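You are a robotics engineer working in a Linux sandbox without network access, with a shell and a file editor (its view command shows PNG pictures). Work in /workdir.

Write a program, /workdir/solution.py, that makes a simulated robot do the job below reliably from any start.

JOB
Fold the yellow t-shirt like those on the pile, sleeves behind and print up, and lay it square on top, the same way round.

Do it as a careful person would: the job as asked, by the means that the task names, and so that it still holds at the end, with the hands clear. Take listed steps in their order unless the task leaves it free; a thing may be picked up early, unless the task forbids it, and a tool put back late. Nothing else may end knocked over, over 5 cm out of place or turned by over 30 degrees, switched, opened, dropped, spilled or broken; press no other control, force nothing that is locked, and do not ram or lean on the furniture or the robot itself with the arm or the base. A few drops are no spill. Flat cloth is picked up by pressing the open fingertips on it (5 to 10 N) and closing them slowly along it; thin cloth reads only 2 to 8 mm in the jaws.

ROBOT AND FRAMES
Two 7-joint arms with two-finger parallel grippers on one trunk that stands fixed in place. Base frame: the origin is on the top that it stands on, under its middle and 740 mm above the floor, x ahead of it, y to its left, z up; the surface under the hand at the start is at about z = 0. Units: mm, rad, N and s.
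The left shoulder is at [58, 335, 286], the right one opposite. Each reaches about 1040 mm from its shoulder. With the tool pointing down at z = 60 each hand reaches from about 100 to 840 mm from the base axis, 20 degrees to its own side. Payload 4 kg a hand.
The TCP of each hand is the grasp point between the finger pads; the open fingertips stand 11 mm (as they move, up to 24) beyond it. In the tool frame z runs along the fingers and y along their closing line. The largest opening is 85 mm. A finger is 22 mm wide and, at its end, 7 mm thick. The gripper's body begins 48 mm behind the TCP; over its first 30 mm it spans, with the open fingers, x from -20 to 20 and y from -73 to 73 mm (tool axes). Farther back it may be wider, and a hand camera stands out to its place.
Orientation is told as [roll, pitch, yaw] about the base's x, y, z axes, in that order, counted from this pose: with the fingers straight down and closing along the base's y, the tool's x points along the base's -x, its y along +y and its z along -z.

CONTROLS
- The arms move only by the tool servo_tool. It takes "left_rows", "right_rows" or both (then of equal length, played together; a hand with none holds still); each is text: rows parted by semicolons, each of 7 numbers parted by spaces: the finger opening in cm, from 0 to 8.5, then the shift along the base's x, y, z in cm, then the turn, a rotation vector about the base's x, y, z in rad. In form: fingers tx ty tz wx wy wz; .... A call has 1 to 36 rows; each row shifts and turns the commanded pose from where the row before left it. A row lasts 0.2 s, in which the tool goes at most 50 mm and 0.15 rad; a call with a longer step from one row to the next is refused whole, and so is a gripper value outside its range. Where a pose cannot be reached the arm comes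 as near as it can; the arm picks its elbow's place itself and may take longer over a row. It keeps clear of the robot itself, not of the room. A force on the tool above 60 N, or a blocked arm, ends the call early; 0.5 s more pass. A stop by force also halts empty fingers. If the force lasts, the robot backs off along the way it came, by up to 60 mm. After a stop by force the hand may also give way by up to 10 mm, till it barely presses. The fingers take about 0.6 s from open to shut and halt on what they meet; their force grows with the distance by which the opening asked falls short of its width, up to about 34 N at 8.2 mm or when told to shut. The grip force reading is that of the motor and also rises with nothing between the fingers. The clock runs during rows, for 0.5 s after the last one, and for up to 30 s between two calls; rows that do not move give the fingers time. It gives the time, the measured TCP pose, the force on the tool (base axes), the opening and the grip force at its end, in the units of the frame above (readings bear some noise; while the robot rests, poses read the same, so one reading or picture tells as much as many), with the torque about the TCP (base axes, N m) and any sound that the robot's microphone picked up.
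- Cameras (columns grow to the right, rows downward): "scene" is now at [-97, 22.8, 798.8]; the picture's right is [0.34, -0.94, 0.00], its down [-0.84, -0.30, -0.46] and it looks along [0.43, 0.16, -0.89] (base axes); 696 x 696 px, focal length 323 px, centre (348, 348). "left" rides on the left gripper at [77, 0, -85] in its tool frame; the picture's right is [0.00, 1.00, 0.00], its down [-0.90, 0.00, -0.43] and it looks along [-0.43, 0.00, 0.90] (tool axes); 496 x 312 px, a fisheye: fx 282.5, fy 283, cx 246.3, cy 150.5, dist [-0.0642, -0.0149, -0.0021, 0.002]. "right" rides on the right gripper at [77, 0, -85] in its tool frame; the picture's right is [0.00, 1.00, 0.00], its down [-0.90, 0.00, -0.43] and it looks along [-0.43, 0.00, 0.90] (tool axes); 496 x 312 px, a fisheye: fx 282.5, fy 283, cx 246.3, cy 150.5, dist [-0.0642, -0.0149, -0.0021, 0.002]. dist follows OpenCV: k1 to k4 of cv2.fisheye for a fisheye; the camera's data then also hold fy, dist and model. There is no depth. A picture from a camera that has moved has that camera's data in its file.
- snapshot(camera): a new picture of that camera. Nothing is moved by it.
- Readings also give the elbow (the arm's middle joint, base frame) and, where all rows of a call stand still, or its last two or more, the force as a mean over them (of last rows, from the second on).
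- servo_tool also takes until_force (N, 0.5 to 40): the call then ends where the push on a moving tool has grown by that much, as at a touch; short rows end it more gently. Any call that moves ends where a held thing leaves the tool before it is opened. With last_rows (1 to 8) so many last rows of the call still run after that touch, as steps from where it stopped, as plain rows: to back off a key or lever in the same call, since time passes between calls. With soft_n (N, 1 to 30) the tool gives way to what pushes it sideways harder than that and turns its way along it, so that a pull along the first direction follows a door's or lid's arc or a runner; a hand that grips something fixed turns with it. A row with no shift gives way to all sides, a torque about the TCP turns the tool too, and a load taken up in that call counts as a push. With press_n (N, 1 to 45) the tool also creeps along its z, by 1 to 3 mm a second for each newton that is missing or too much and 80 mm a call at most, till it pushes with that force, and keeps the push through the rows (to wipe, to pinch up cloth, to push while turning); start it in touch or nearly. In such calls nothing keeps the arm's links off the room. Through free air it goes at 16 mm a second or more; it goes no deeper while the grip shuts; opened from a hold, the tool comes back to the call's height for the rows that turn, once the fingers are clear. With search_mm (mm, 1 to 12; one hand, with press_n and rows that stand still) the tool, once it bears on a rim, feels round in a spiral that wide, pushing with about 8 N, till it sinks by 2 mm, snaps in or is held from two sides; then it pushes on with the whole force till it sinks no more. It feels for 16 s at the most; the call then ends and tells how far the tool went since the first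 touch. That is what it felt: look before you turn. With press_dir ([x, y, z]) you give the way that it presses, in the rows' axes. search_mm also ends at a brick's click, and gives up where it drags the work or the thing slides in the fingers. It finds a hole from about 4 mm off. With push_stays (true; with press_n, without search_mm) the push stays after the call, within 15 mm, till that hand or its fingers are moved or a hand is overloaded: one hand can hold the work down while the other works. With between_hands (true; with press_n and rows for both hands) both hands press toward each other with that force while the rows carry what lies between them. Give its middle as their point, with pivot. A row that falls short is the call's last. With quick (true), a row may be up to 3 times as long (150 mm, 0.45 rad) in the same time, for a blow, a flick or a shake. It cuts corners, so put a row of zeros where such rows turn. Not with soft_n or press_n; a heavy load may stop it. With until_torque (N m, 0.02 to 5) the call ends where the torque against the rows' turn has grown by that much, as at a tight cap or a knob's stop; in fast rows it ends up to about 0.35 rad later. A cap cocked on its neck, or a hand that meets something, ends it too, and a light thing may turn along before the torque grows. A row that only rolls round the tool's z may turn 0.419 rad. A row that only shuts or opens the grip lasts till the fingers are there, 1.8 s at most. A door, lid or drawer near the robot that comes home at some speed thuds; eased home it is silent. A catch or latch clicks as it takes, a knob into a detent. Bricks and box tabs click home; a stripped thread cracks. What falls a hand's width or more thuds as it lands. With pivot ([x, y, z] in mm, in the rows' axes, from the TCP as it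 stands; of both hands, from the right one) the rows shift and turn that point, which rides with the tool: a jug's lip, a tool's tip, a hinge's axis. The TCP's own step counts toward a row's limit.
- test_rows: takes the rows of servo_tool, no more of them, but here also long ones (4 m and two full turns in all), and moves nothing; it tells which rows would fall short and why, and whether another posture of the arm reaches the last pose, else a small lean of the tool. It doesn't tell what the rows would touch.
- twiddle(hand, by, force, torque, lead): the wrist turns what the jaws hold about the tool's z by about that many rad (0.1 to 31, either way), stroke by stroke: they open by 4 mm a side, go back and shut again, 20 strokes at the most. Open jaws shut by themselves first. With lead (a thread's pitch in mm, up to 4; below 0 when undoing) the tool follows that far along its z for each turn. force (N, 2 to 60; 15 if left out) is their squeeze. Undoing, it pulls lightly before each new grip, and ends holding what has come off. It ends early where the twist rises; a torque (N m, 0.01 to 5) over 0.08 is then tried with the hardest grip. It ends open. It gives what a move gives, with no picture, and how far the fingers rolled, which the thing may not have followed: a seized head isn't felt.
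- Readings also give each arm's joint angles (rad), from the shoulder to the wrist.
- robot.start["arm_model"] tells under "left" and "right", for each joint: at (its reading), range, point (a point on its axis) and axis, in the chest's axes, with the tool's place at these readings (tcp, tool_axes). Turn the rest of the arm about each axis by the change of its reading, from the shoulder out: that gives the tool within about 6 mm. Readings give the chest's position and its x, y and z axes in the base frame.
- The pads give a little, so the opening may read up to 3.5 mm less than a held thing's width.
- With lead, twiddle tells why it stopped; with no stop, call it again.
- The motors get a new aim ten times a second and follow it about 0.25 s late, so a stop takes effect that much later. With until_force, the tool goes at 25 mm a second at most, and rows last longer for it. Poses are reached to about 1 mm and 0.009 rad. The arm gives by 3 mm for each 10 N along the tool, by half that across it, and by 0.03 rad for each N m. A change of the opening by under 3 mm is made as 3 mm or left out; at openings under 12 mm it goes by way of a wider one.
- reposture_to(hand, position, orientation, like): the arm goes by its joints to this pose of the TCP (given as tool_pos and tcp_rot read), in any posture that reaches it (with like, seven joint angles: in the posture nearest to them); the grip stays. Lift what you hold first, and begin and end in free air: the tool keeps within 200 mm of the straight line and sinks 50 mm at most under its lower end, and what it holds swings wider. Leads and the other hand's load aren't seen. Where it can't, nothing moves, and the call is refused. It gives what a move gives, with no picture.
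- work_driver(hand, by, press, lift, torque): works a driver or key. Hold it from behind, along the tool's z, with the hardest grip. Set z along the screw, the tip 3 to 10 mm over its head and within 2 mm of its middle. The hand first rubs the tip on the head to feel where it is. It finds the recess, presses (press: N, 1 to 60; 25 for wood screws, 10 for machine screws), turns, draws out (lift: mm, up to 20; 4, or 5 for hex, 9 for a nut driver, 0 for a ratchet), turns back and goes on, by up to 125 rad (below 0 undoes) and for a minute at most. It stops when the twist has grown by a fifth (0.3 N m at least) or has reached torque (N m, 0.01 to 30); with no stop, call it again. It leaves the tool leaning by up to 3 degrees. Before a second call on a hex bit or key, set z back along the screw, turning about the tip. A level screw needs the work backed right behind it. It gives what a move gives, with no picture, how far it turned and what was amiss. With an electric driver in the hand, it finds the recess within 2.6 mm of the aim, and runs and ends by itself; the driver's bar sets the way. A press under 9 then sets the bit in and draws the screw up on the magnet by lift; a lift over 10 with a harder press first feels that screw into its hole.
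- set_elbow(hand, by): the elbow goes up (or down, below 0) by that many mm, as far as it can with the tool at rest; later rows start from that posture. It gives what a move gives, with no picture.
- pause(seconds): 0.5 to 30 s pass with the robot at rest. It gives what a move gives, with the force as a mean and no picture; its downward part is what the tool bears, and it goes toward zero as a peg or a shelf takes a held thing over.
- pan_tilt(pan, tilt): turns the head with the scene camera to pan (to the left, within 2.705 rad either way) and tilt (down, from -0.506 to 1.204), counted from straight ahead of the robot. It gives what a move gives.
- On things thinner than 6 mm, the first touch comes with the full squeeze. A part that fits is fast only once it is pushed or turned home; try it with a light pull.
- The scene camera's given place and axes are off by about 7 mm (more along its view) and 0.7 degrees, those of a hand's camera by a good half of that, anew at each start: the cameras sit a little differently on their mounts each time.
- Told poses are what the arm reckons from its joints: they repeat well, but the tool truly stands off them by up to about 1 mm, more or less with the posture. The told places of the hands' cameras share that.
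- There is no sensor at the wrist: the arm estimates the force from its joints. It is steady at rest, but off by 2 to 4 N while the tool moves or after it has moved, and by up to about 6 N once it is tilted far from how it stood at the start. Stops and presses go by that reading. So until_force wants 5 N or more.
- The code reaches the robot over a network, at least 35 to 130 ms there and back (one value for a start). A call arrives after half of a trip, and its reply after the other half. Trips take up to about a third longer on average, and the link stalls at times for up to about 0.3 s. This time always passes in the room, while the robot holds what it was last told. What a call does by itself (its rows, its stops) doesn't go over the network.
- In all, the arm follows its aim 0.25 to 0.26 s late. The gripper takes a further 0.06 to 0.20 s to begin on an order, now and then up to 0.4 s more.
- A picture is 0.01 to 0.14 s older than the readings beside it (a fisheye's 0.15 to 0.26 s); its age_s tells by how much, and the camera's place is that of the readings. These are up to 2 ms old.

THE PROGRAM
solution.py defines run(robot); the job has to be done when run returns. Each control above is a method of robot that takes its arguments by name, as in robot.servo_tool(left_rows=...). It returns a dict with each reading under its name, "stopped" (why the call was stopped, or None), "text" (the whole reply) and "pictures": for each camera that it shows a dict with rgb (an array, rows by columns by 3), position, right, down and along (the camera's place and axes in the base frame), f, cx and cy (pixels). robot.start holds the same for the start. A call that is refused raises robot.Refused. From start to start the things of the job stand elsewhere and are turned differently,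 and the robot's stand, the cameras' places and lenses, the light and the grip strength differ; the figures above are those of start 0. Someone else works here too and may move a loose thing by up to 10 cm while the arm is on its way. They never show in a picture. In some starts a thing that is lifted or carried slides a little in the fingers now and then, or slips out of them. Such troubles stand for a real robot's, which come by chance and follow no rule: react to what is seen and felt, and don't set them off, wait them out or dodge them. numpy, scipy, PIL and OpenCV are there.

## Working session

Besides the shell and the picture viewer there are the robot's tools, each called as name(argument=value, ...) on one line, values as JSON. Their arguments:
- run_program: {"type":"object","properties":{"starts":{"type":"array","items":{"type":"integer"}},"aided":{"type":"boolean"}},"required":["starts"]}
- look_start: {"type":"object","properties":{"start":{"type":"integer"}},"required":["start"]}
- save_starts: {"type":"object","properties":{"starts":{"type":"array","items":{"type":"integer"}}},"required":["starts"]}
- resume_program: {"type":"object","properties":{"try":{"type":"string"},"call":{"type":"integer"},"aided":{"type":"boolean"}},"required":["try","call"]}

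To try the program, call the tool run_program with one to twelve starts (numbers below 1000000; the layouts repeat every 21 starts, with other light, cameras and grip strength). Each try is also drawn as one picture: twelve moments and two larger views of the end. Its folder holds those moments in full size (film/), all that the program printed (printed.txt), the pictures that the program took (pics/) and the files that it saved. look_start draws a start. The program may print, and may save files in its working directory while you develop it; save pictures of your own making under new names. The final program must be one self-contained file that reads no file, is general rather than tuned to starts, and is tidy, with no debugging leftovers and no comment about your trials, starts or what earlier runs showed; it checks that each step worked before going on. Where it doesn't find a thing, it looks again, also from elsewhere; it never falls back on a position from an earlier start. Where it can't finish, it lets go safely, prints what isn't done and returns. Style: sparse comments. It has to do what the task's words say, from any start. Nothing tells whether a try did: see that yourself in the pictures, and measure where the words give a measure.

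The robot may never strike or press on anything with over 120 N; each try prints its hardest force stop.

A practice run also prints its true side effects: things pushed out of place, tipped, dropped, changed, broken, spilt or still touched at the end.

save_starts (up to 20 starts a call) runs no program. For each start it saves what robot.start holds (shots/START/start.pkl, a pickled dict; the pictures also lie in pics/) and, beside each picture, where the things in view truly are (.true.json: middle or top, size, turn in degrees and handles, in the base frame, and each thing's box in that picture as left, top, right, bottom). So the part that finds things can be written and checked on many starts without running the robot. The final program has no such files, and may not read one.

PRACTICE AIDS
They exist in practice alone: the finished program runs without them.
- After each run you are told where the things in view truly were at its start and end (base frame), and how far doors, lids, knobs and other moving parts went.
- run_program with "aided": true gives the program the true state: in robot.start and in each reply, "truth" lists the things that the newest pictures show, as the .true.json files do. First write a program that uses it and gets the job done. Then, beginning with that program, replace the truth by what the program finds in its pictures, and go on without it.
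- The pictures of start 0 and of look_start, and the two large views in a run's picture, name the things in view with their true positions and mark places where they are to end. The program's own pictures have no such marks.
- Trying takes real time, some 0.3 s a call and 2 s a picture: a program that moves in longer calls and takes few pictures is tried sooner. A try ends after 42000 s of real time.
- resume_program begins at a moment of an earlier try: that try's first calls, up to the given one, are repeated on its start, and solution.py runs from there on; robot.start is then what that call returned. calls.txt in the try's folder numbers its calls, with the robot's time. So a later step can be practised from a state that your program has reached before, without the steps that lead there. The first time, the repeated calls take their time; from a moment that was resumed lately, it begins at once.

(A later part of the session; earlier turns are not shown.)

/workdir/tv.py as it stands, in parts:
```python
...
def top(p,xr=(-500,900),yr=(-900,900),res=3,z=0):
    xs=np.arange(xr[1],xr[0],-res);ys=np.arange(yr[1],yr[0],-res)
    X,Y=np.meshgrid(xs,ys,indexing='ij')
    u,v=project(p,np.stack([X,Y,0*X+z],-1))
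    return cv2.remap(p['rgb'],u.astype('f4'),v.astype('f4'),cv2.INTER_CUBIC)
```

```bash
cd /workdir && cat dev/e6.py && cat tv.py && cat sheet.py && cat dev/mock.py dev/tail.py
```

```text
def nip(b,spots,depth=28,opening=36,z=7,press=7):
    over={};down={};rows={}
    for h,(edge,out,lean,near) in spots.items():
        out=unit(out); c=edge-out*(depth-opening/2); yaw=jaw_yaw(h,c,out,near)
        over[h]=[b.at(h,z=max(120,b.state(h)[2])),P(c,100,yaw,opening,lean)]
        down[h]=P(c,z,yaw,opening,lean)
        n=4; d=-out*opening/2/n/10
        rows[h]=[[opening/10,0,0,0,0,0,0]]*2+[[opening/10*(1-(i+1)/n),*d,0,0,0,0] for i in range(n)]
    b.go('over',quick=True,**over); b.go('down',**down); b.play(rows,'pinch',press_n=press)
def fold(b,edges,out,line,z_end=10,tilt=.3,flat=.8,leans={},**k):
    out=unit(out); nip(b,{h:(e,out,leans.get(h,(0,0)),None) for h,e in edges.items()},**k); ways={}
    for h in edges:
        s=b.state(h); p=s[:2]; r=(p-line)@out; c=p-out*r; l=np.array(leans.get(h,(0,0)))
        W=[P(c+out*r*np.cos(a),4+flat*r*np.sin(a)+(z_end-4)*a/np.pi,s[3],0,l+out*tilt*a/np.pi) for a in np.linspace(0,np.pi,7)[1:]]
        e=W[-1]
        W+=[P(e[:2]-out*8,z_end+4,s[3],25,e[4:6]),P(e[:2]-out*35,z_end+15,s[3],25,e[4:6]),P(e[:2]-out*40,120,s[3],25,l)]
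        ways[h]=W
    b.go('fold',**ways)
def run(robot):
    b=Bot(robot)
    t=b.shirt(b.shot()); R,L=[np.array(c[:2]) for c in t['own_corners'][:2]]
    o=(L+R)/2; V=unit(np.array(t['neck'][:2])-o); U=perp(V)
    W=lambda u,v:o+U*u+V*v
    def look(): b.park('left','right'); b.peek('right',W(0,200),500); b.park('right')
    fold(b,{'right':W(-195,320),'left':W(-155,25)},-U,W(-94,0)); look()
    fold(b,{'right':W(190,320),'left':W(155,25)},U,W(94,0)); look()
    fold(b,{'right':W(-68,0),'left':W(68,0)},-V,W(0,208),z_end=24,tilt=0,leans={'left':-U*.3,'right':U*.3}); look()
    e=W(0,203)
    nip(b,{'left':(e,-V,(0,0),easy_yaw('left',e)+2.2)},opening=44,depth=30,z=10)
    y=b.state('left')[3]; y2=y-heading(V)+.035-np.pi
    b.go('lift',left=[b.at('left',dxy=V*30,z=100),b.at('left',dxy=V*60,z=330)],hold=2)
    b.shot()
    b.go('carry',left=[P((375,-250),330,y2)],right=P((430,-450),300,easy_yaw('right',(430,-450)),40),turn=.145,hold=2)
    b.shot()
    b.go('lay',left=[P((390,-248),250,y2),P((330,-250),150,y2),P((220,-254),75,y2),P((165,-256),55,y2),P((160,-256),55,y2,25),P((150,-256),70,y2,25),P((200,-200),200,y2,25)])
    b.park('left'); b.peek('left',(258,-252),350,'pile')
import pickle,cv2,numpy as np,json
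def project(p,P):
    d=P-np.asarray(p['position'],float)
    x=d@np.asarray(p['right']);y=d@np.asarray(p['down']);z=d@np.asarray(p['along'])
    if p.get('model')=='fisheye':
        r=np.hypot(x,y)+1e-9;t=np.arctan2(r,z);k=p['dist']
        td=t*(1+k[0]*t**2+k[1]*t**4+k[2]*t**6+k[3]*t**8)
        u=p['cx']+p['f']*td*x/r;v=p['cy']+p['fy']*td*y/r
        bad=t>1.3
    else:
        u=p['cx']+p['f']*x/z;v=p['cy']+p['f']*y/z;bad=z<1
    return np.where(bad,-1e3,u),np.where(bad,-1e3,v)
def top(p,xr=(-500,900),yr=(-900,900),res=3,z=0):
    xs=np.arange(xr[1],xr[0],-res);ys=np.arange(yr[1],yr[0],-res)
    X,Y=np.meshgrid(xs,ys,indexing='ij')
    u,v=project(p,np.stack([X,Y,0*X+z],-1))
    return cv2.remap(p['rgb'],u.astype('f4'),v.astype('f4'),cv2.INTER_CUBIC)
import sys,glob
from tv import *
# sheet.py res x0 x1 y0 y1 cols files...
res,x0,x1,y0,y1=map(float,sys.argv[1:6]);cols=int(sys.argv[6]);ims=[]
for f in sys.argv[7:]:
    p=pickle.load(open(f,'rb'))[0]
    im=top(p,(x0,x1),(y0,y1),res,5)[:,:,::-1].copy()
    cv2.putText(im,f.replace('runs/','').replace('start','s')[:-4],(4,16),0,.5,(255,255,255),1);ims.append(im)
while len(ims)%cols: ims.append(ims[0]*0)
cv2.imwrite('v/a.png',np.vstack([np.hstack(ims[i:i+cols]) for i in range(0,len(ims),cols)]))
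import sys,os,pickle,json,copy,runpy,numpy as np
from scipy.spatial.transform import Rotation as Rot
class Mock:
    class Refused(Exception): pass
    def __init__(s,n):
        s.start=pickle.load(open(f'/workdir/shots/{n}/start.pkl','rb'))
        s.start['truth']=json.load(open(f'/workdir/shots/{n}/pics/000_scene.true.json'))['things']
        if os.environ.get('TRUTH'): s.start['truth']=pickle.load(open(os.environ['TRUTH'],'rb'))[1]
        s.s=copy.deepcopy(s.start); s.s['text']=''
    def servo_tool(s,**k):
        for h in ('left','right'):
            if h+'_rows' not in k: continue
            rows=[[float(x) for x in r.split()] for r in k[h+'_rows'].split(';')]
            assert 1<=len(rows)<=36
            q=3 if k.get('quick') else 1
            for r in rows:
                assert 0<=r[0]<=8.5 and np.linalg.norm(r[1:4])<=5*q and np.linalg.norm(r[4:])<=(.15*q if np.hypot(r[4],r[5])>1e-3 else max(.419,.15*q)),r
                p0=np.array(s.s[h+'_tool_pos']);p=p0+np.array(r[1:4])*10
                B=np.array([60,330 if h=='left' else -330]);az=lambda p:np.arctan2(p[1]-B[1],p[0]-B[0])
                s.s[h+'_tool_pos']=list(map(float,p.round(2)))
                s.s[h+'_tcp_rot']=list((Rot.from_rotvec(r[4:])*Rot.from_euler('xyz',s.s[h+'_tcp_rot'])).as_euler('xyz'))
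                s.s[h+'_joint angles'][6]+=round(float(r[6]-az(p)+az(p0))*(1 if h=='right' else -1),3)
                s.s[h+'_width']=max(r[0]*10,4.5); s.s[h+'_gripper_force']=25 if r[0]==0 else .1
            s.s['time']=round(s.s['time']+(.2*len(rows)+.5)/(('left_rows' in k)+('right_rows' in k)),2)
        return copy.deepcopy(s.s)
    def __getattr__(s,n): return lambda **k: copy.deepcopy(s.s)
n=int(sys.argv[1]) if len(sys.argv)>1 else 4
os.makedirs(f'/tmp/m_start{n}',exist_ok=True); os.chdir(f'/tmp/m_start{n}')
runpy.run_path('/workdir/solution.py')['run'](Mock(n%21))
os.system('tail -n %s log.txt | cut -c1-220'%(sys.argv[2] if len(sys.argv)>2 else 3))

_run=run
def run(robot):
    import traceback
    try: _run(robot)
    except Exception as e:
        log(traceback.format_exc()); print('CRASH',repr(e)[:200])
```

View /workdir/start0/pics/000_scene.png

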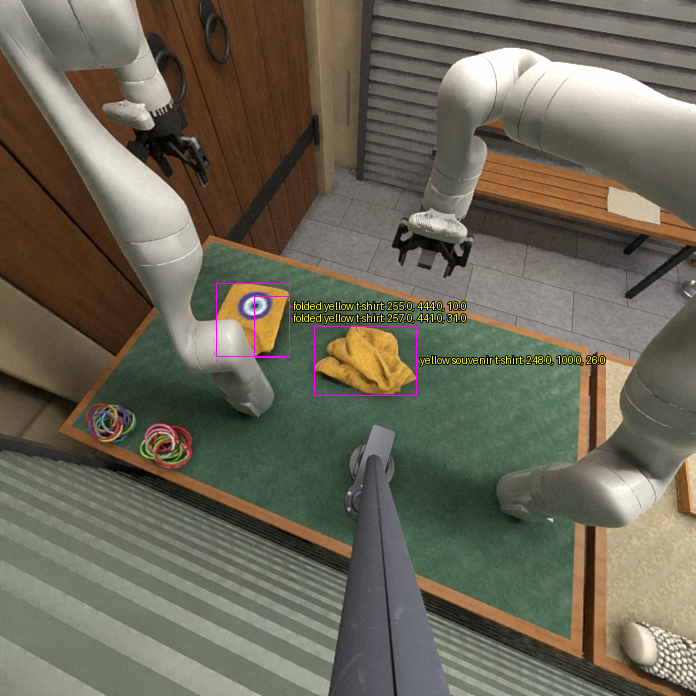

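```bash
cd /workdir && cat shots/4/pics/000_scene.true.json && ls runs/008_start25 runs/010_start25 runs/011_start4 && cat runs/008_start25/log.txt | cut -c1-200 && cat dev/e4.py
```

```text
{"time_s": 0.0, "things": [{"name": "yellow souvenir t-shirt", "centre": [229.0, 63.0, 26.0], "corners": [[340.0, -14.0, 7.0], [248.0, 176.0, 8.0], [114.0, 83.0, 5.0], [178.0, -24.0, 31.0]], "top_z": 73.0, "own_corners": [[248.0, 59.0, 1.0], [206.0, 111.0, 1.0], [180.0, 144.0, 5.0], [305.0, -1.0, 1.0]], "lies_open": 0.24, "neck": [213.0, 177.0, 1.0], "box": [269, 335, 358, 417]}, {"name": "folded yellow t-shirt", "centre": [258.0, -252.0, 31.0], "size": [189.0, 229.0, 21.0], "yaw": -88.0, "tilt": 0, "foot_top_z": [21.0, 42.0], "box": [400, 320, 479, 398]}, {"name": "cord bracelet bundle", "centre": [570.0, -310.0, 17.0], "size": [120.0, 88.0, 34.0], "yaw": -84.0, "tilt": 0, "foot_top_z": [0.0, 34.0], "box": [420, 254, 461, 278]}, {"name": "folded yellow t-shirt", "centre": [257.0, -260.0, 10.0], "size": [189.0, 229.0, 21.0], "yaw": -91.0, "tilt": 0, "foot_top_z": [-2.0, 22.0], "box": [408, 370, 477, 402]}, {"name": "cord bracelet bundle", "centre": [570.0, -470.0, 17.0], "size": [120.0, 88.0, 34.0], "yaw": -98.0, "tilt": 0, "foot_top_z": [0.0, 34.0], "box": [472, 254, 513, 278]}]}runs/008_start25:
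001_scene.pkl
006_scene.pkl
009_scene.pkl
011_peek.pkl
calls.txt
film
film.png
log.txt
pics
printed.txt
solution.py

runs/010_start25:
001_scene.pkl
008_peek.pkl
016_peek.pkl
024_peek.pkl
030_scene.pkl
032_scene.pkl
036_pile.pkl
calls.txt
film
film.png
log.txt
pics
printed.txt
solution.py

runs/011_start4:
003_heap.pkl
006_pile.pkl
calls.txt
film
film.png
log.txt
pics
printed.txt
solution.py
1798938663.6878862
[1] shot scene None truth [470, 125, 7] [[278, -32, 2], [282, 277, 2], [566, 353, 12], [568, -54, 1]] [464, 125, 2] 0.69 36.0
[2] servo_tool t=35.6 (285) | l: [298.6 262.5 100.4] q7 -0.0 w40.0 F[1.3, 0.2, -0.9] g0.1 | r: [294.9 -19.4 100.2] q7 -1.1 w40.4 F[2.5, -0.3, -0.6] g0.0
[3] down t=37.7 (291) | l: [297.4 263.4   6.2] q7 0.4 w40.0 F[1.3, -0.8, 0.2] g0.1 | r: [293.8 -17.2   6.1] q7 -1.1 w40.4 F[2.7, 1.3, 1.2] g0.1
[4] pinch t=41.5 (316) | l: [297.3 261.4   2.4] q7 0.4 w3.6 F[1.0, -3.9, 7.6] g21.8 | r: [294.6 -14.5   1.8] q7 -1.1 w3.1 F[1.9, 3.6, 7.2] g21.7
[5] lift t=44.8 (338) | l: [349.  244.4 467. ] q7 -0.3 w3.6 F[2.0, -4.9, -2.2] g21.7 | r: [348.1 -45.9 466.5] q7 -0.8 w3.6 F[1.7, 4.6, 1.1] g21.4
[6] shot scene None truth [374, 105, 284] [[332, -47, 466], [333, 246, 466], [345, 259, 149], [353, -62, 158]] [383, 110, 93] 0.18 487.0
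[7] lay t=50.9 (376) | l: [160.9 246.9 120.6] q7 -0.6 w39.6 F[0.6, -0.1, -0.3] g0.1 | r: [160.8 -45.9 120.3] q7 -1.3 w40.4 F[2.0, -0.7, -0.1] g0.1
[8] park t=53.2 (378) | l: [380.7 395.7 280. ] q7 0.1 w39.6 F[0.0, -0.6, 0.3] g0.1 | r: [ 379.7 -330.4  280.4] q7 0.0 w40.4 F[1.1, 1.0, -0.8] g0.1
[9] shot scene None truth [363, 104, 5] [[145, -60, 2], [139, 250, 10], [442, 269, 1], [460, -61, 1]] [560, 111, 2] 0.92 27.0
[10] peek t=55.4 (381) | r: [366.6 101.9 388.6] q7 -0.0 w85.2 F[0.8, 1.1, -0.3] g0.0
[11] shot right peek truth [363, 104, 5] [[145, -60, 2], [139, 250, 10], [442, 269, 1], [460, -61, 1]] [560, 111, 2] 0.92 27.0
1798938763.0643268
def run(robot):
    b=Bot(robot); v=variant()%4; log(time.time())
    t=b.shirt(b.shot()); R,L=[np.array(c[:2]) for c in t['own_corners'][:2]]
    e=unit(L-R); up=-perp(e)
    L=L-e*14+up*16; R=R+e*14+up*16
    yl=jaw_yaw('left',L,e); yr=jaw_yaw('right',R,e)
    b.go(left=P(L,100,yl,40),right=P(R,100,yr,40),quick=True)
    b.pinch({'left':(L,yl),'right':(R,yr)})
    D=np.linalg.norm(L-R)+8; c=100; d=heading(e)-np.pi/2; yl-=d; yr-=d
    def both(tag,path,**k): b.go(tag,left=[P((x,c+D/2),z,yl,g) for x,z,g in path],right=[P((x,c-D/2),z,yr,g) for x,z,g in path],**k)
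    both('lift',[(330,200,0),(350,470,0)],hold=2)
    b.shot()
    if v==1: both('lay',[(540,430,0),(540,380,0),(200,30,0),(160,10,0),(160,10,40),(160,120,40)])
    else: both('lay',[(180,430,0),(180,380,0),(530,30,0),(580,10,0),(580,10,40),(580,120,40)])
    b.park('left','right')
    b.shot()
    b.peek('right',(380,120),520); log(time.time())
```

```bash
cd /workdir && ls runs/005*/*.pkl runs/006*/*.pkl runs/007*/*.pkl && python3 sheet.py 1.6 50 680 -260 460 4 runs/011_start4/003_heap.pkl runs/005*/*peek.pkl runs/006*/*peek.pkl runs/007*/*peek.pkl runs/008*/*peek.pkl
```

```text
runs/005_start25/006_scene.pkl
runs/005_start25/008_peek.pkl
runs/005_start25/013_scene.pkl
runs/005_start25/016_scene.pkl
runs/005_start25/018_peek.pkl
runs/005_start4/006_scene.pkl
runs/005_start4/008_peek.pkl
runs/005_start4/013_scene.pkl
runs/005_start4/016_scene.pkl
runs/005_start4/018_peek.pkl
runs/005_start46/006_scene.pkl
runs/005_start46/008_peek.pkl
runs/005_start46/013_scene.pkl
runs/005_start46/016_scene.pkl
runs/005_start46/018_peek.pkl
runs/006_start25/006_scene.pkl
runs/006_start25/011_scene.pkl
runs/006_start25/014_scene.pkl
runs/006_start25/016_peek.pkl
runs/006_start4/006_scene.pkl
runs/006_start4/011_scene.pkl
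runs/006_start4/014_scene.pkl
runs/006_start4/016_peek.pkl
runs/006_start46/006_scene.pkl
runs/006_start46/011_scene.pkl
runs/006_start46/014_scene.pkl
runs/006_start46/016_peek.pkl
runs/006_start67/006_scene.pkl
runs/006_start67/011_scene.pkl
runs/006_start67/014_scene.pkl
runs/006_start67/016_peek.pkl
runs/007_start46/001_scene.pkl
runs/007_start46/006_scene.pkl
runs/007_start46/009_scene.pkl
runs/007_start46/011_peek.pkl
```

View /workdir/v/a.png

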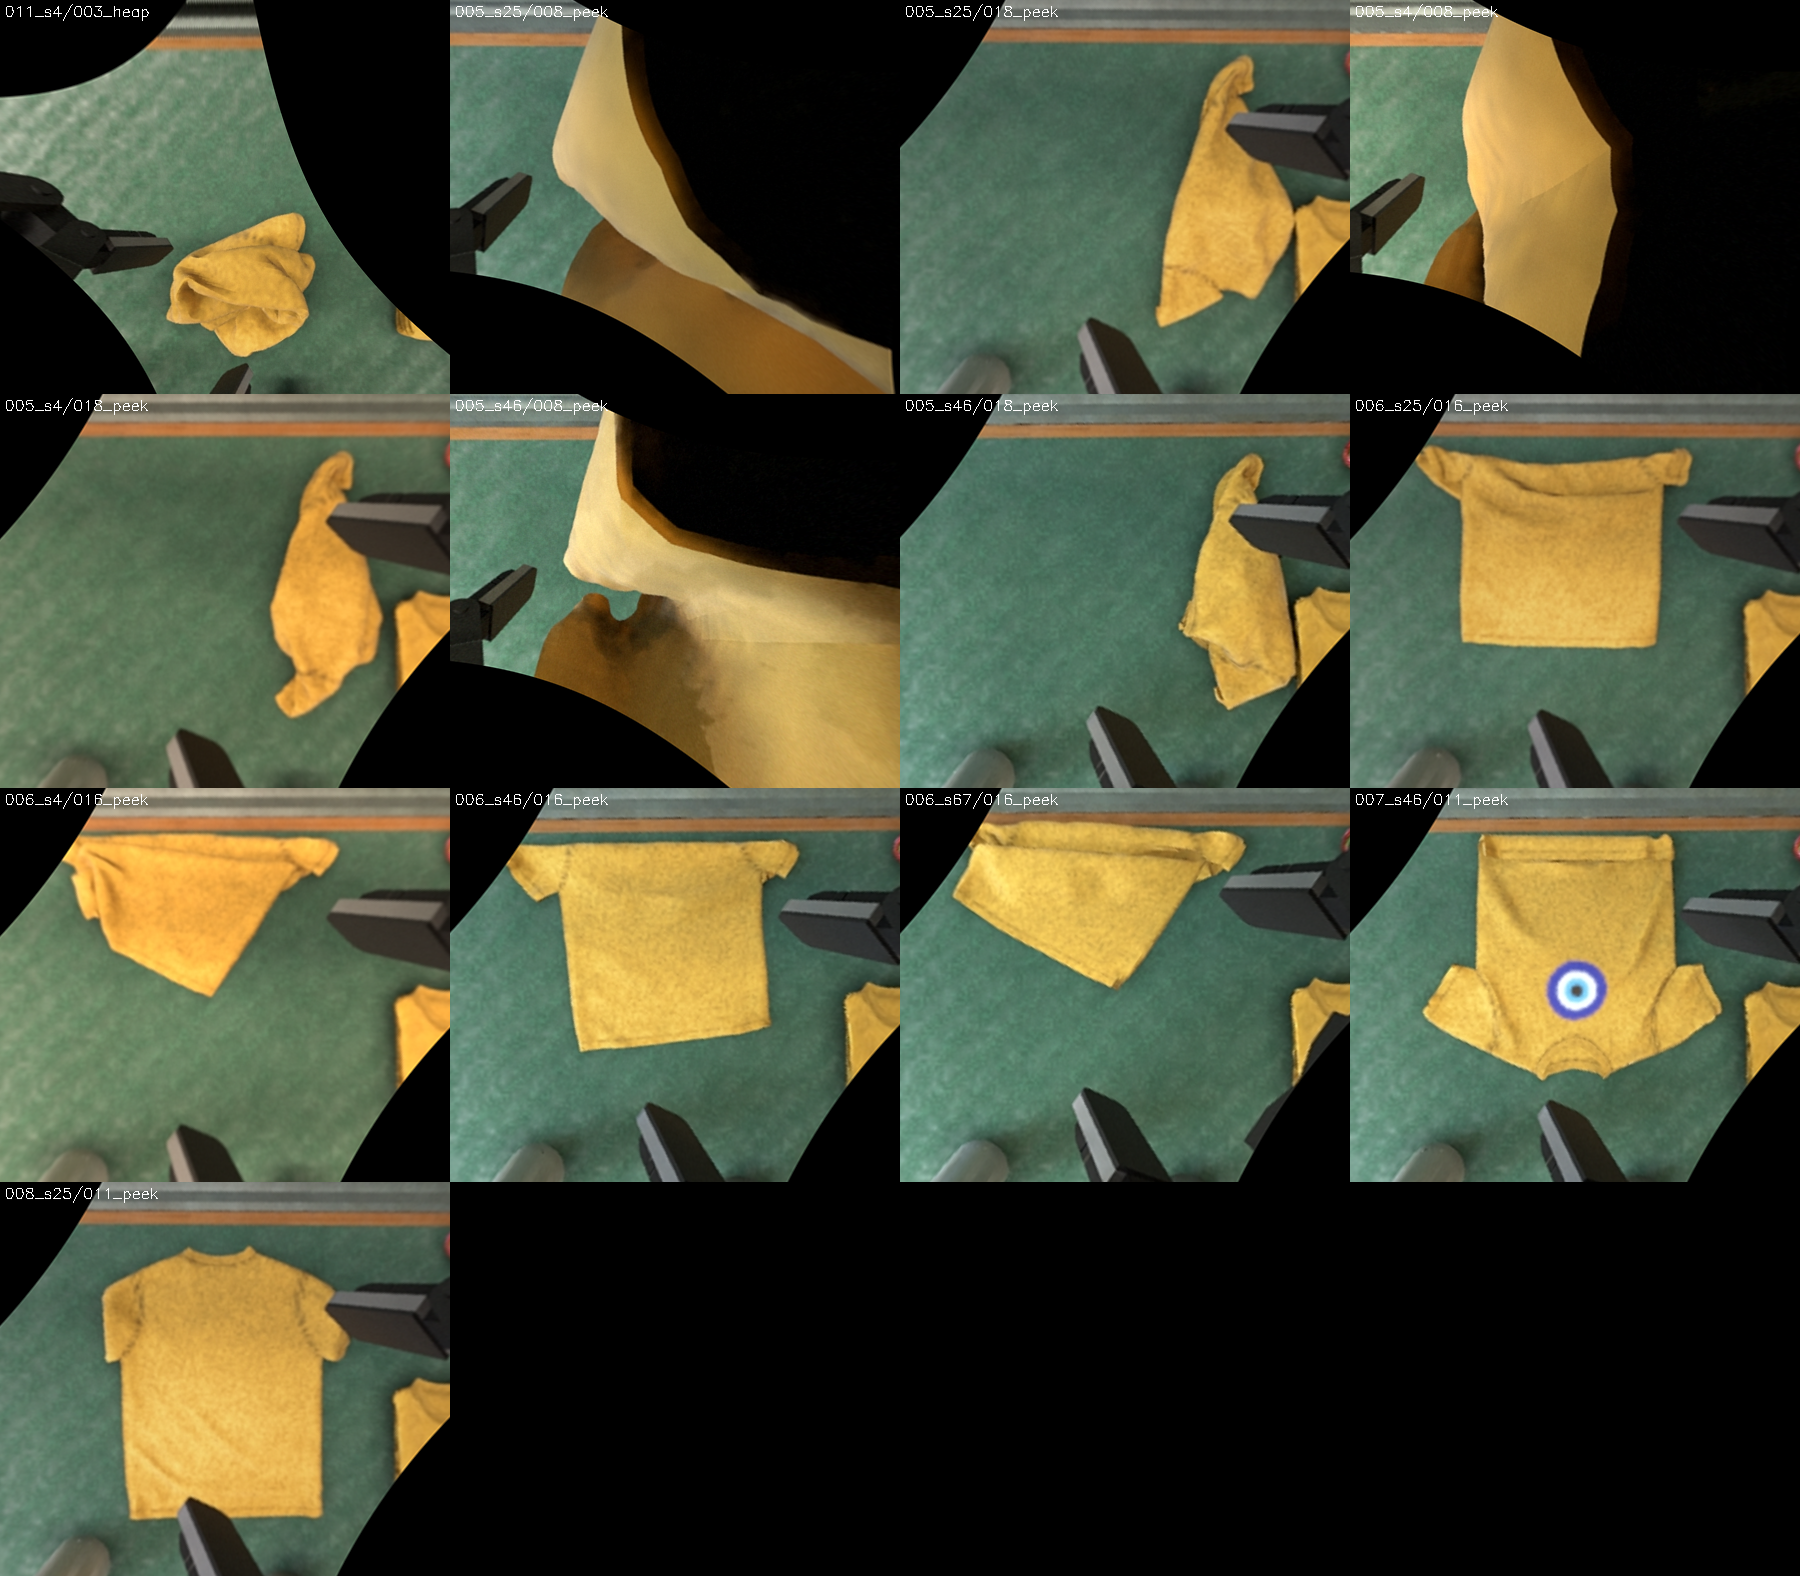

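```bash
cd /workdir && cat dev/e3.py && python3 -c "
import pickle,cv2,numpy as np
a=[pickle.load(open(f,'rb'))[0]['rgb'][:,:,::-1] for f in ['runs/008_start25/011_peek.pkl','runs/011_start4/003_heap.pkl','runs/011_start4/006_pile.pkl','runs/010_start25/016_peek.pkl','runs/010_start25/024_peek.pkl','runs/007_start46/011_peek.pkl']]
cv2.imwrite('v/a.png',np.vstack([np.hstack(a[:3]),np.hstack(a[3:])]))
p=pickle.load(open('shots/4/start.pkl','rb'));print({k:v for k,v in p.items() if k not in('pictures','text','arm_model')});print({k:v for k,v in p['pictures']['left'].items() if k!='rgb'});print(p['arm_model']['left'])
from tv import *
ims=[]
for i in range(20):
    p=pickle.load(open(f'shots/{i}/start.pkl','rb'))['pictures']['scene']
    im=top(p,(-350,850),(-950,950),5)[:,:,::-1].copy();cv2.putText(im,str(i),(4,20),0,.7,(255,255,255),2);ims.append(im)
cv2.imwrite('v/b.png',np.vstack([np.hstack(ims[i:i+4]) for i in range(0,20,4)]))
"
```

```text
def run(robot):
    b=Bot(robot); v=variant()%4
    A=np.array([318,-3.]); 
    y=jaw_yaw('right',A,(1,.4))
    b.go(quick=True,left=P((400,450),300,easy_yaw('left',(400,450)),40),right=P(A,120,y,40))
    b.pinch({'right':(A,y)})
    b.go('lift',right=[P(A,150,y),P((200,100),470,y)])
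    b.go('lay',right=[P((200,100),400,y),P((400,60),150,y),P((540,30),20,y),P((570,30),10,y)])
    o=b.shot(); t=b.shirt(o)
    B=np.array(t['own_corners'][2][:2]); B=B+unit(np.array(t['centre'][:2])-B)*15
    yl=jaw_yaw('left',B,[(1,0),(0,1)][v%2])
    b.go(left=P(B,120,yl,40),quick=True)
    b.pinch({'left':(B,yl)},z=8)
    D=[380,380,410,410][v]; c=130
    b.go('lift',left=[P(B,120,yl),P((330,c+D/2-40),420,yl),P((330,c+D/2),420,yl)],right=[b.at('right',z=120),P((400,c-D/2+40),420,y),P((330,c-D/2),420,y)],hold=2)
    b.shot()
    path=[(280,400,0),(260,300,0),(530,25,0),(570,10,0),(570,10,40),(570,120,40)]
    b.go('lay',left=[P((x,c+D/2),z,yl,g) for x,z,g in path],right=[P((x,c-D/2),z,y,g) for x,z,g in path])
    b.park('left','right')
    b.shot()
    b.peek('right',(380,120),520)
{'stopped': None, 'time': 0.0, 'left_tool_pos': [426.0, 172.0, 284.7], 'left_tcp_rot': [0.0, 0.0, -0.002], 'left_wrist_force': [0.0, 0.0, 0.0], 'left_torque': [0.0, 0.0, 0.0], 'left_width': 85.3, 'left_gripper_force': 0.0, 'left_joint angles': [-0.061, 0.3, -0.616, 1.637, 0.18, 1.262, 2.555], 'left_elbow': [180.9, 344.0, 689.0], 'right_tool_pos': [432.1, -158.6, 275.5], 'right_tcp_rot': [-0.004, -0.002, 0.0], 'right_wrist_force': [0.0, 0.0, 0.0], 'right_torque': [0.0, 0.0, 0.0], 'right_width': 85.3, 'right_gripper_force': 0.1, 'right_joint angles': [-0.077, 0.353, -0.7, 1.623, 0.241, 1.253, 2.473], 'right_elbow': [201.1, -348.1, 681.9], 'chest position': [0.0, -0.0, 285.9], 'chest axes': [[1.0, -0.0002, 0.0], [0.0002, 1.0, 0.0], [0.0, 0.0, 1.0]], 'head pan, tilt': [-0.031, 1.115]}
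{'position': array([348.7, 172. , 369.3]), 'right': array([4.e-04, 1.e+00, 7.e-04]), 'down': array([ 9.027e-01, -6.000e-04,  4.303e-01]), 'along': array([ 4.303e-01,  5.000e-04, -9.027e-01]), 'f': 282.5, 'cx': 246.3, 'cy': 150.5, 'fy': 283.0, 'dist': array([-0.0642, -0.0149, -0.0021,  0.002 ]), 'model': 'fisheye', 'age_s': 0.193}
{'at': [-0.06126, 0.30072, -0.6154, 1.63694, 0.18047, 1.26187, 2.55446], 'range': [[-3.05433, 3.05433], [-2.19911, 2.19911], [-3.05433, 3.05433], [0.03491, 2.53073], [-3.05433, 3.05433], [-2.04204, 2.04204], [-3.05433, 3.05433]], 'point': [[60.0, 330.0, -128.3], [59.7, 335.4, 0.0], [121.5, 345.5, 201.0], [180.5, 343.9, 403.0], [342.4, 228.4, 340.6], [426.3, 172.2, 308.4], [426.1, 172.1, 140.9]], 'axis': [[0.0, 0.0, -1.0], [-0.0612, 0.9981, 0.0], [0.2956, 0.0181, 0.9551], [0.5004, 0.8487, -0.171], [0.7924, -0.5286, -0.3045], [0.5549, 0.8319, 0.0001], [-0.0003, 0.0003, -1.0]], 'slides': [False, False, False, False, False, False, False], 'tcp': [426.1, 172.2, -1.1], 'tool_axes': [[-1.0, 0.0011, 0.0003], [0.0011, 1.0, 0.0003], [-0.0003, 0.0003, -1.0]]}
```

View /workdir/v/a.png

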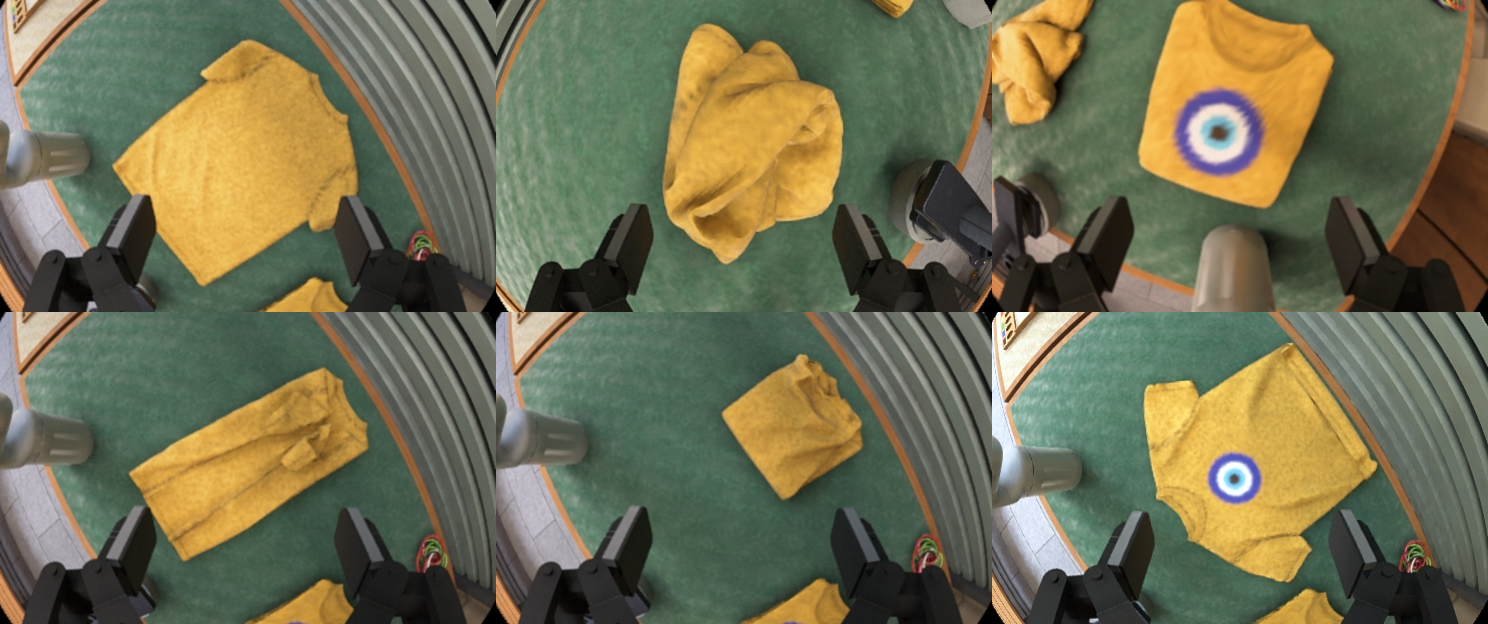

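View /workdir/v/b.png

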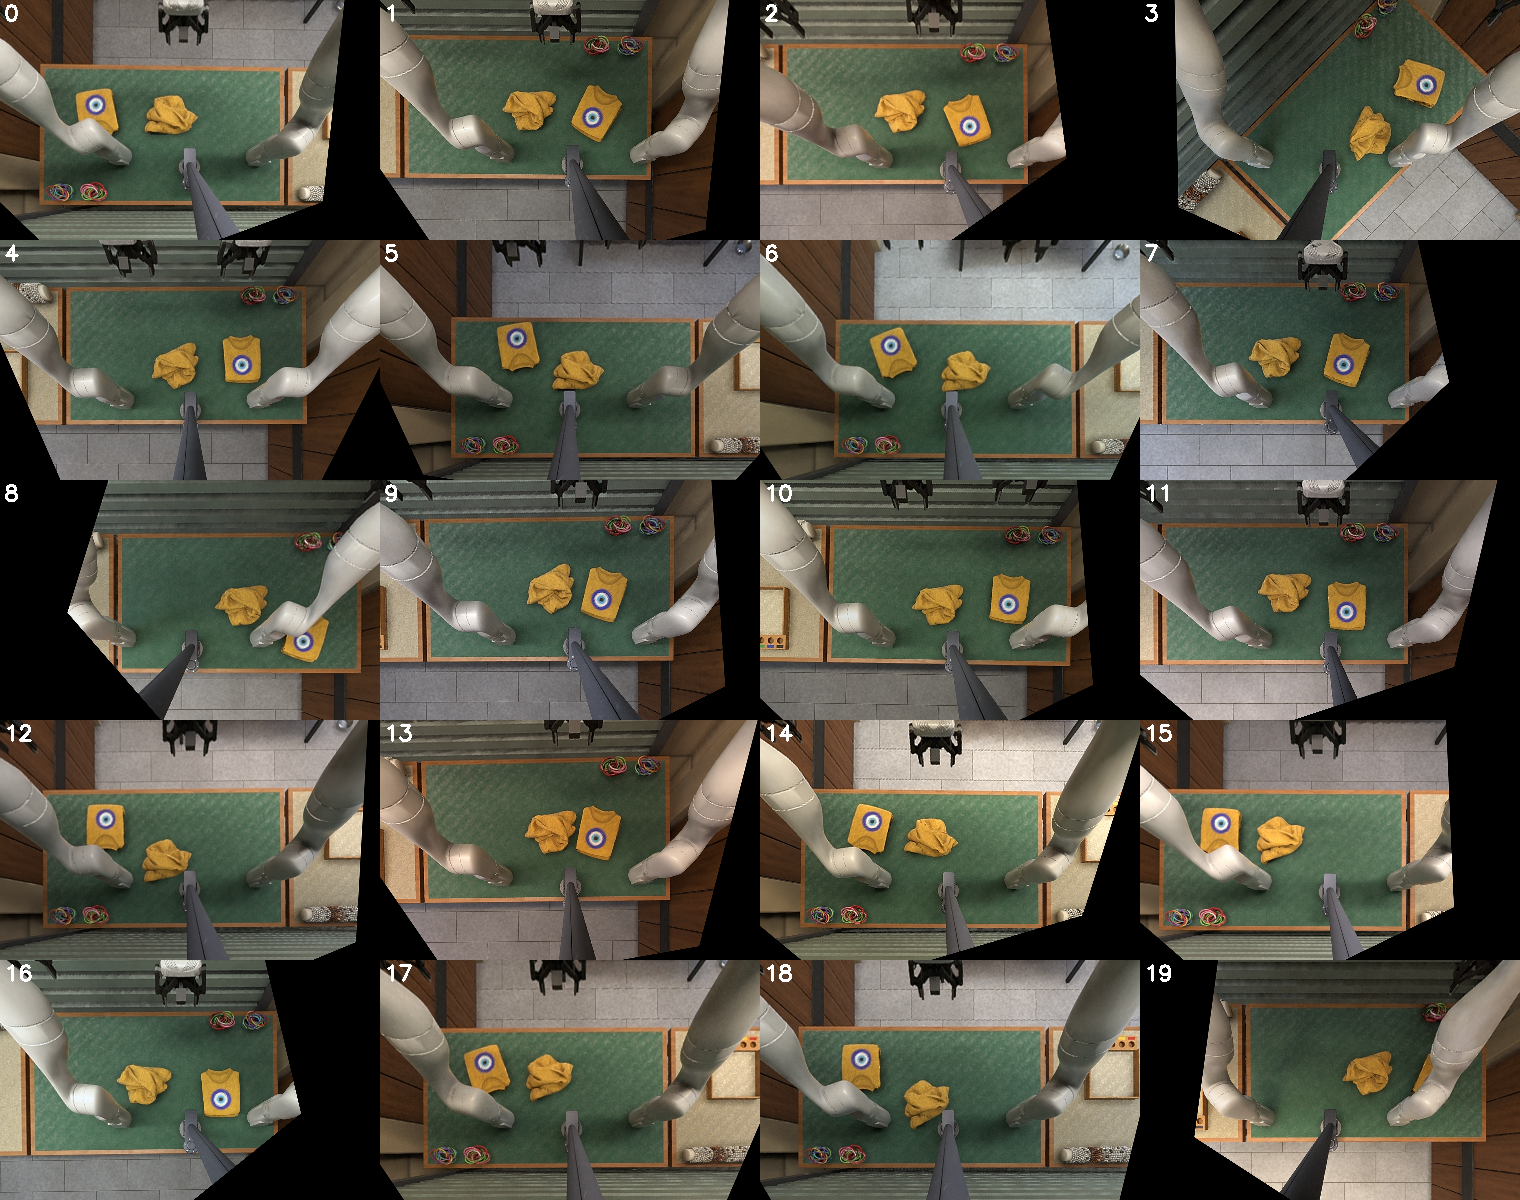

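```bash
cd /workdir && cat dev/e7.py | head -30; head -c 2500 runs/011_start4/log.txt; echo; python3 -c "
import pickle,numpy as np,cv2
np.set_printoptions(precision=0,suppress=True)
acc=0
for i in range(20):
    s=pickle.load(open(f'shots/{i}/start.pkl','rb'));o=[]
    for h,B in(('left',(60,330,286)),('right',(60,-330,286))):
        B=np.array(B,float);w=np.array(s[h+'_tool_pos'])+[0,0,310];d=np.linalg.norm(w-B);al=(w-B)/d;up=np.array([0,0,1])-al*al[2];up/=np.linalg.norm(up);a=(d*d+421**2-314**2)/2/d
        e=B+al*a+up*np.sqrt(421**2-a*a);o+=[np.array(s[h+'_tool_pos']),np.array(s[h+'_elbow'])-e,round(s[h+'_joint angles'][6],1),round(s[h+'_tcp_rot'][2],1)]
        acc=acc+(s['pictures'][h]['rgb'].max(2)<70)
    print(i,*o)
cv2.imwrite('v/a.png',cv2.resize((acc*6).astype('u1'),None,fx=2,fy=2))
"
```

```text
def test(b,name,**ways):
    rows={}
    for h,W in ways.items():
        a=b.state(h); R=[]
        for w in W:
            R.append([w[6]/10,*(tcp(w)-tcp(a))/10,*(orient(w)*orient(a).inv()).as_rotvec()]); a=w
        rows[h+'_rows']='; '.join(' '.join(f'{v:.4f}' for v in r) for r in R)
    t=time.time(); o=b.r.test_rows(**rows)
    log(name,round(time.time()-t,1),[k for k in o if k not in('text','stopped','pictures')] if name=='mast v' else '',o['text'][:330].replace('\n',' / '))
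def run(robot):
    b=Bot(robot); b.park('left','right')
    def line(h,p0,p1,z,dy=0,lean=(0,0),n=14,g=30):
        pts=np.linspace(p0,p1,n+1); return [P(p,z,easy_yaw(h,p0)+dy,g,lean) for p in pts]
    test(b,'mast v',right=line('right',(200,0),(60,0),10))
    test(b,'mast v cam+x',right=line('right',(200,0),(60,0),10,-1.1))
    test(b,'mast v cam-x',right=line('right',(200,0),(60,0),10,1.97))
    test(b,'mast lean.3',right=line('right',(200,0),(60,0),10,-1.1,(-.3,0)))
    test(b,'mast z250',right=line('right',(200,0),(60,0),250,-1.1))
    test(b,'mast z450',right=line('right',(200,0),(60,0),450,-1.1))
    test(b,'mast side',right=line('right',(60,-170),(60,-30),10,0,(0,.3)))
    test(b,'own base',right=line('right',(260,-330),(120,-330),10,0,(-.55,0)))
    test(b,'own base z260',right=line('right',(260,-330),(120,-330),260,0,(-.55,0)))
    test(b,'other base v',right=line('right',(260,300),(120,300),50,-1))
    test(b,'other base lean',right=line('right',(260,300),(120,300),50,-1,(-.4,.2)))
    test(b,'other base lean z260',right=line('right',(260,300),(120,300),260,-1,(-.4,.2)))
    test(b,'own base z450',right=line('right',(260,-330),(120,-330),450,0,(-.4,0)))
    for nm,dy,l in (('pair camfwd',.75,0),('pair camfwd lean.15',.75,.15),('pair camin',-.8,0),('pair camin lean.3',-.8,.3),('pair camout',2.3,0)):
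        test(b,nm,left=line('left',(350,140),(350,0),10,dy-.15,(0,-l)),right=line('right',(350,-140),(350,0),10,-dy+.15,(0,l)))
    b.peek('left',(229,63),300,'heap'); b.park('left'); b.peek('right',(258,-252),350,'pile')
[1] park t=3.2 (3) | l: [379.7 396.6 280.3] q7 0.0 w40.3 F[0.6, 0.0, -1.1] g0.1 | r: [ 380.2 -330.3  280. ] q7 0.0 w40.3 F[0.0, 2.4, 1.2] g0.1
mast v 0.4 ['right hand would fall short'] right hand would fall short: row 13, 14, 15 (row 13: the arm would meet the robot's body; short by 13.0 mm and 0.0 rad; no clear posture reaches the last pose from here)
mast v cam+x 0.3  right hand would fall short: row 15 (row 15: the arm would meet the robot's body; short by 9.0 mm and 0.0 rad; no clear posture reaches the last pose from here)
mast v cam-x 0.5  right hand would fall short: row 1, 2, 3, 4, 5, 6, 7, 8, 9, 10, 11, 12, 13, 14, 15 (row 1: the arm would meet the robot's body; short by 18.0 mm and 0.122 rad; no clear posture reaches the last pose from here)
mast lean.3 0.1  every row is in reach
mast z250 0.1  every row is in reach
mast z450 0.1  every row is in reach
mast side 0.3  right hand would fall short: row 1, 2, 3, 4, 5, 6, 7, 8, 9, 10, 11, 12, 13, 14, 15 (row 1: joint 4 at its end (1 is at the shoulder); short by 228.0 mm and 0.82 rad; no clear posture reaches the last pose from here)
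own base 0.3  every row is in reach
own base z260 0.1  every row is in reach
other base v 0.4  right hand would fall short: row 11, 12, 13, 14, 15 (row 11: the arm would meet the robot's body; short by 6.0 mm and 0.0 rad; no clear posture reaches the last pose from here)
other base lean 0.4  right hand would fall short: row 15 (row 15: the arm would meet the robot's body; short by 13.0 mm and 0.0 rad; no clear posture reaches the last pose from here)
other base lean z260 0.4  right hand would fall short: row 15 (row 15: the arm would meet the other arm; short by 10.0 mm and 0.0 rad; no clear posture reaches the last pose from here)
own base z450 0.3  right hand would fall short: row 1, 2, 3, 4, 5, 6, 7, 8, 9, 10, 11, 12, 13, 14, 15 (row 1: joint 6 at its end (1 is at the shoulder); short by 21.0 mm and 0.035 rad; no clear posture reaches the last pose from here; it does with the tool turned by [0.244, 0.0, -0.105] rad about the base axes)
pair camfwd 0.8  right hand would fall short: row 11, 12 (row 11: the arm would meet the other arm; short by 10.0 mm and 0.0 rad; another posture of the arm reaches the last pose)
pair camfwd lean.15 0.5  every row is in reach
pair camin 0.6  every row is in reach
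pair camin lean.3 0.1  every row is in reach
pair camout 0.8  left hand would fall short: row 10, 11, 12 (row 10: the arm would meet the other arm; short by 10.0 mm and 0.0 ra
0 [396. 594. 327.] [ 12. -16.  -1.] -2.4 0.0 [375.  28. 284.] [ 3. -3. -0.] 2.3 0.0
1 [463. 574. 270.] [ 27. -41.  -5.] -2.4 -0.0 [371.  59. 265.] [ 8. -8.  0.] 2.2 0.0
2 [350. 484. 347.] [-1.  1. -1.] -2.6 0.0 [372.  60. 328.] [ 3. -3.  0.] 2.3 0.0
3 [456. -50. 365.] [ 5.  5. -0.] 2.4 0.0 [ 369. -506.  350.] [ 6. 11. -1.] -2.6 0.0
4 [426. 172. 285.] [28. 54. -6.] 2.6 -0.0 [ 432. -159.  276.] [ 38. -66.  -9.] 2.5 0.0
5 [438. 139. 294.] [35. 57. -7.] 2.5 0.0 [ 432. -158.  353.] [ 38. -64.  -9.] 2.5 0.0
6 [436. 142. 352.] [25. 43. -5.] 2.5 -0.0 [ 412. -204.  343.] [  62. -108.  -22.] 2.4 0.0
7 [473. 586. 270.] [ 27. -41.  -5.] -2.4 0.0 [374.  43. 267.] [ 1. -1.  0.] 2.3 -0.0
8 [455. -69. 365.] [-16. -16.  -1.] 2.4 0.0 [ 455. -627.  281.] [28. 35. -4.] -2.3 0.0
9 [423. 494. 301.] [ 16. -34.  -3.] -2.6 0.0 [377.   2. 315.] [ 2. -3.  0.] 2.3 -0.0
10 [435. 150. 285.] [ 40.  67. -10.] 2.5 0.0 [ 428. -168.  313.] [ 37. -68. -10.] 2.5 -0.0
11 [440. 610. 274.] [ 27. -33.  -4.] -2.3 0.0 [375.  29. 297.] [ 4. -4. -0.] 2.3 0.0
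12 [408. 536. 308.] [ 21. -33.  -3.] -2.5 0.0 [376.   4. 324.] [ 5. -4. -1.] 2.3 -0.0
13 [450. 484. 344.] [ 16. -37.  -3.] -2.6 0.0 [376. -10. 337.] [ 5. -5. -1.] 2.3 -0.0
14 [496. 566. 263.] [ 36. -57.  -9.] -2.4 0.0 [374.  43. 312.] [ 5. -4.  0.] 2.3 0.0
15 [427. 622. 279.] [ 15. -18.  -2.] -2.4 -0.0 [374.  41. 324.] [-1.  1. -1.] 2.3 -0.0
16 [482. 500. 265.] [ 37. -73. -11.] -2.5 0.0 [374.  40. 278.] [ 3. -3.  0.] 2.3 0.0
17 [448. 500. 300.] [ 49. -84. -16.] -2.4 0.0 [374.  39. 328.] [ 5. -5. -0.] 2.3 0.0
18 [441. 610. 309.] [ 28. -35.  -4.] -2.3 0.0 [375.  31. 300.] [ 4. -5. -1.] 2.3 0.0
19 [458. -40. 365.] [-12. -12.  -0.] 2.5 0.0 [ 393. -440.  310.] [ 68. 123. -27.] -2.3 0.0
```

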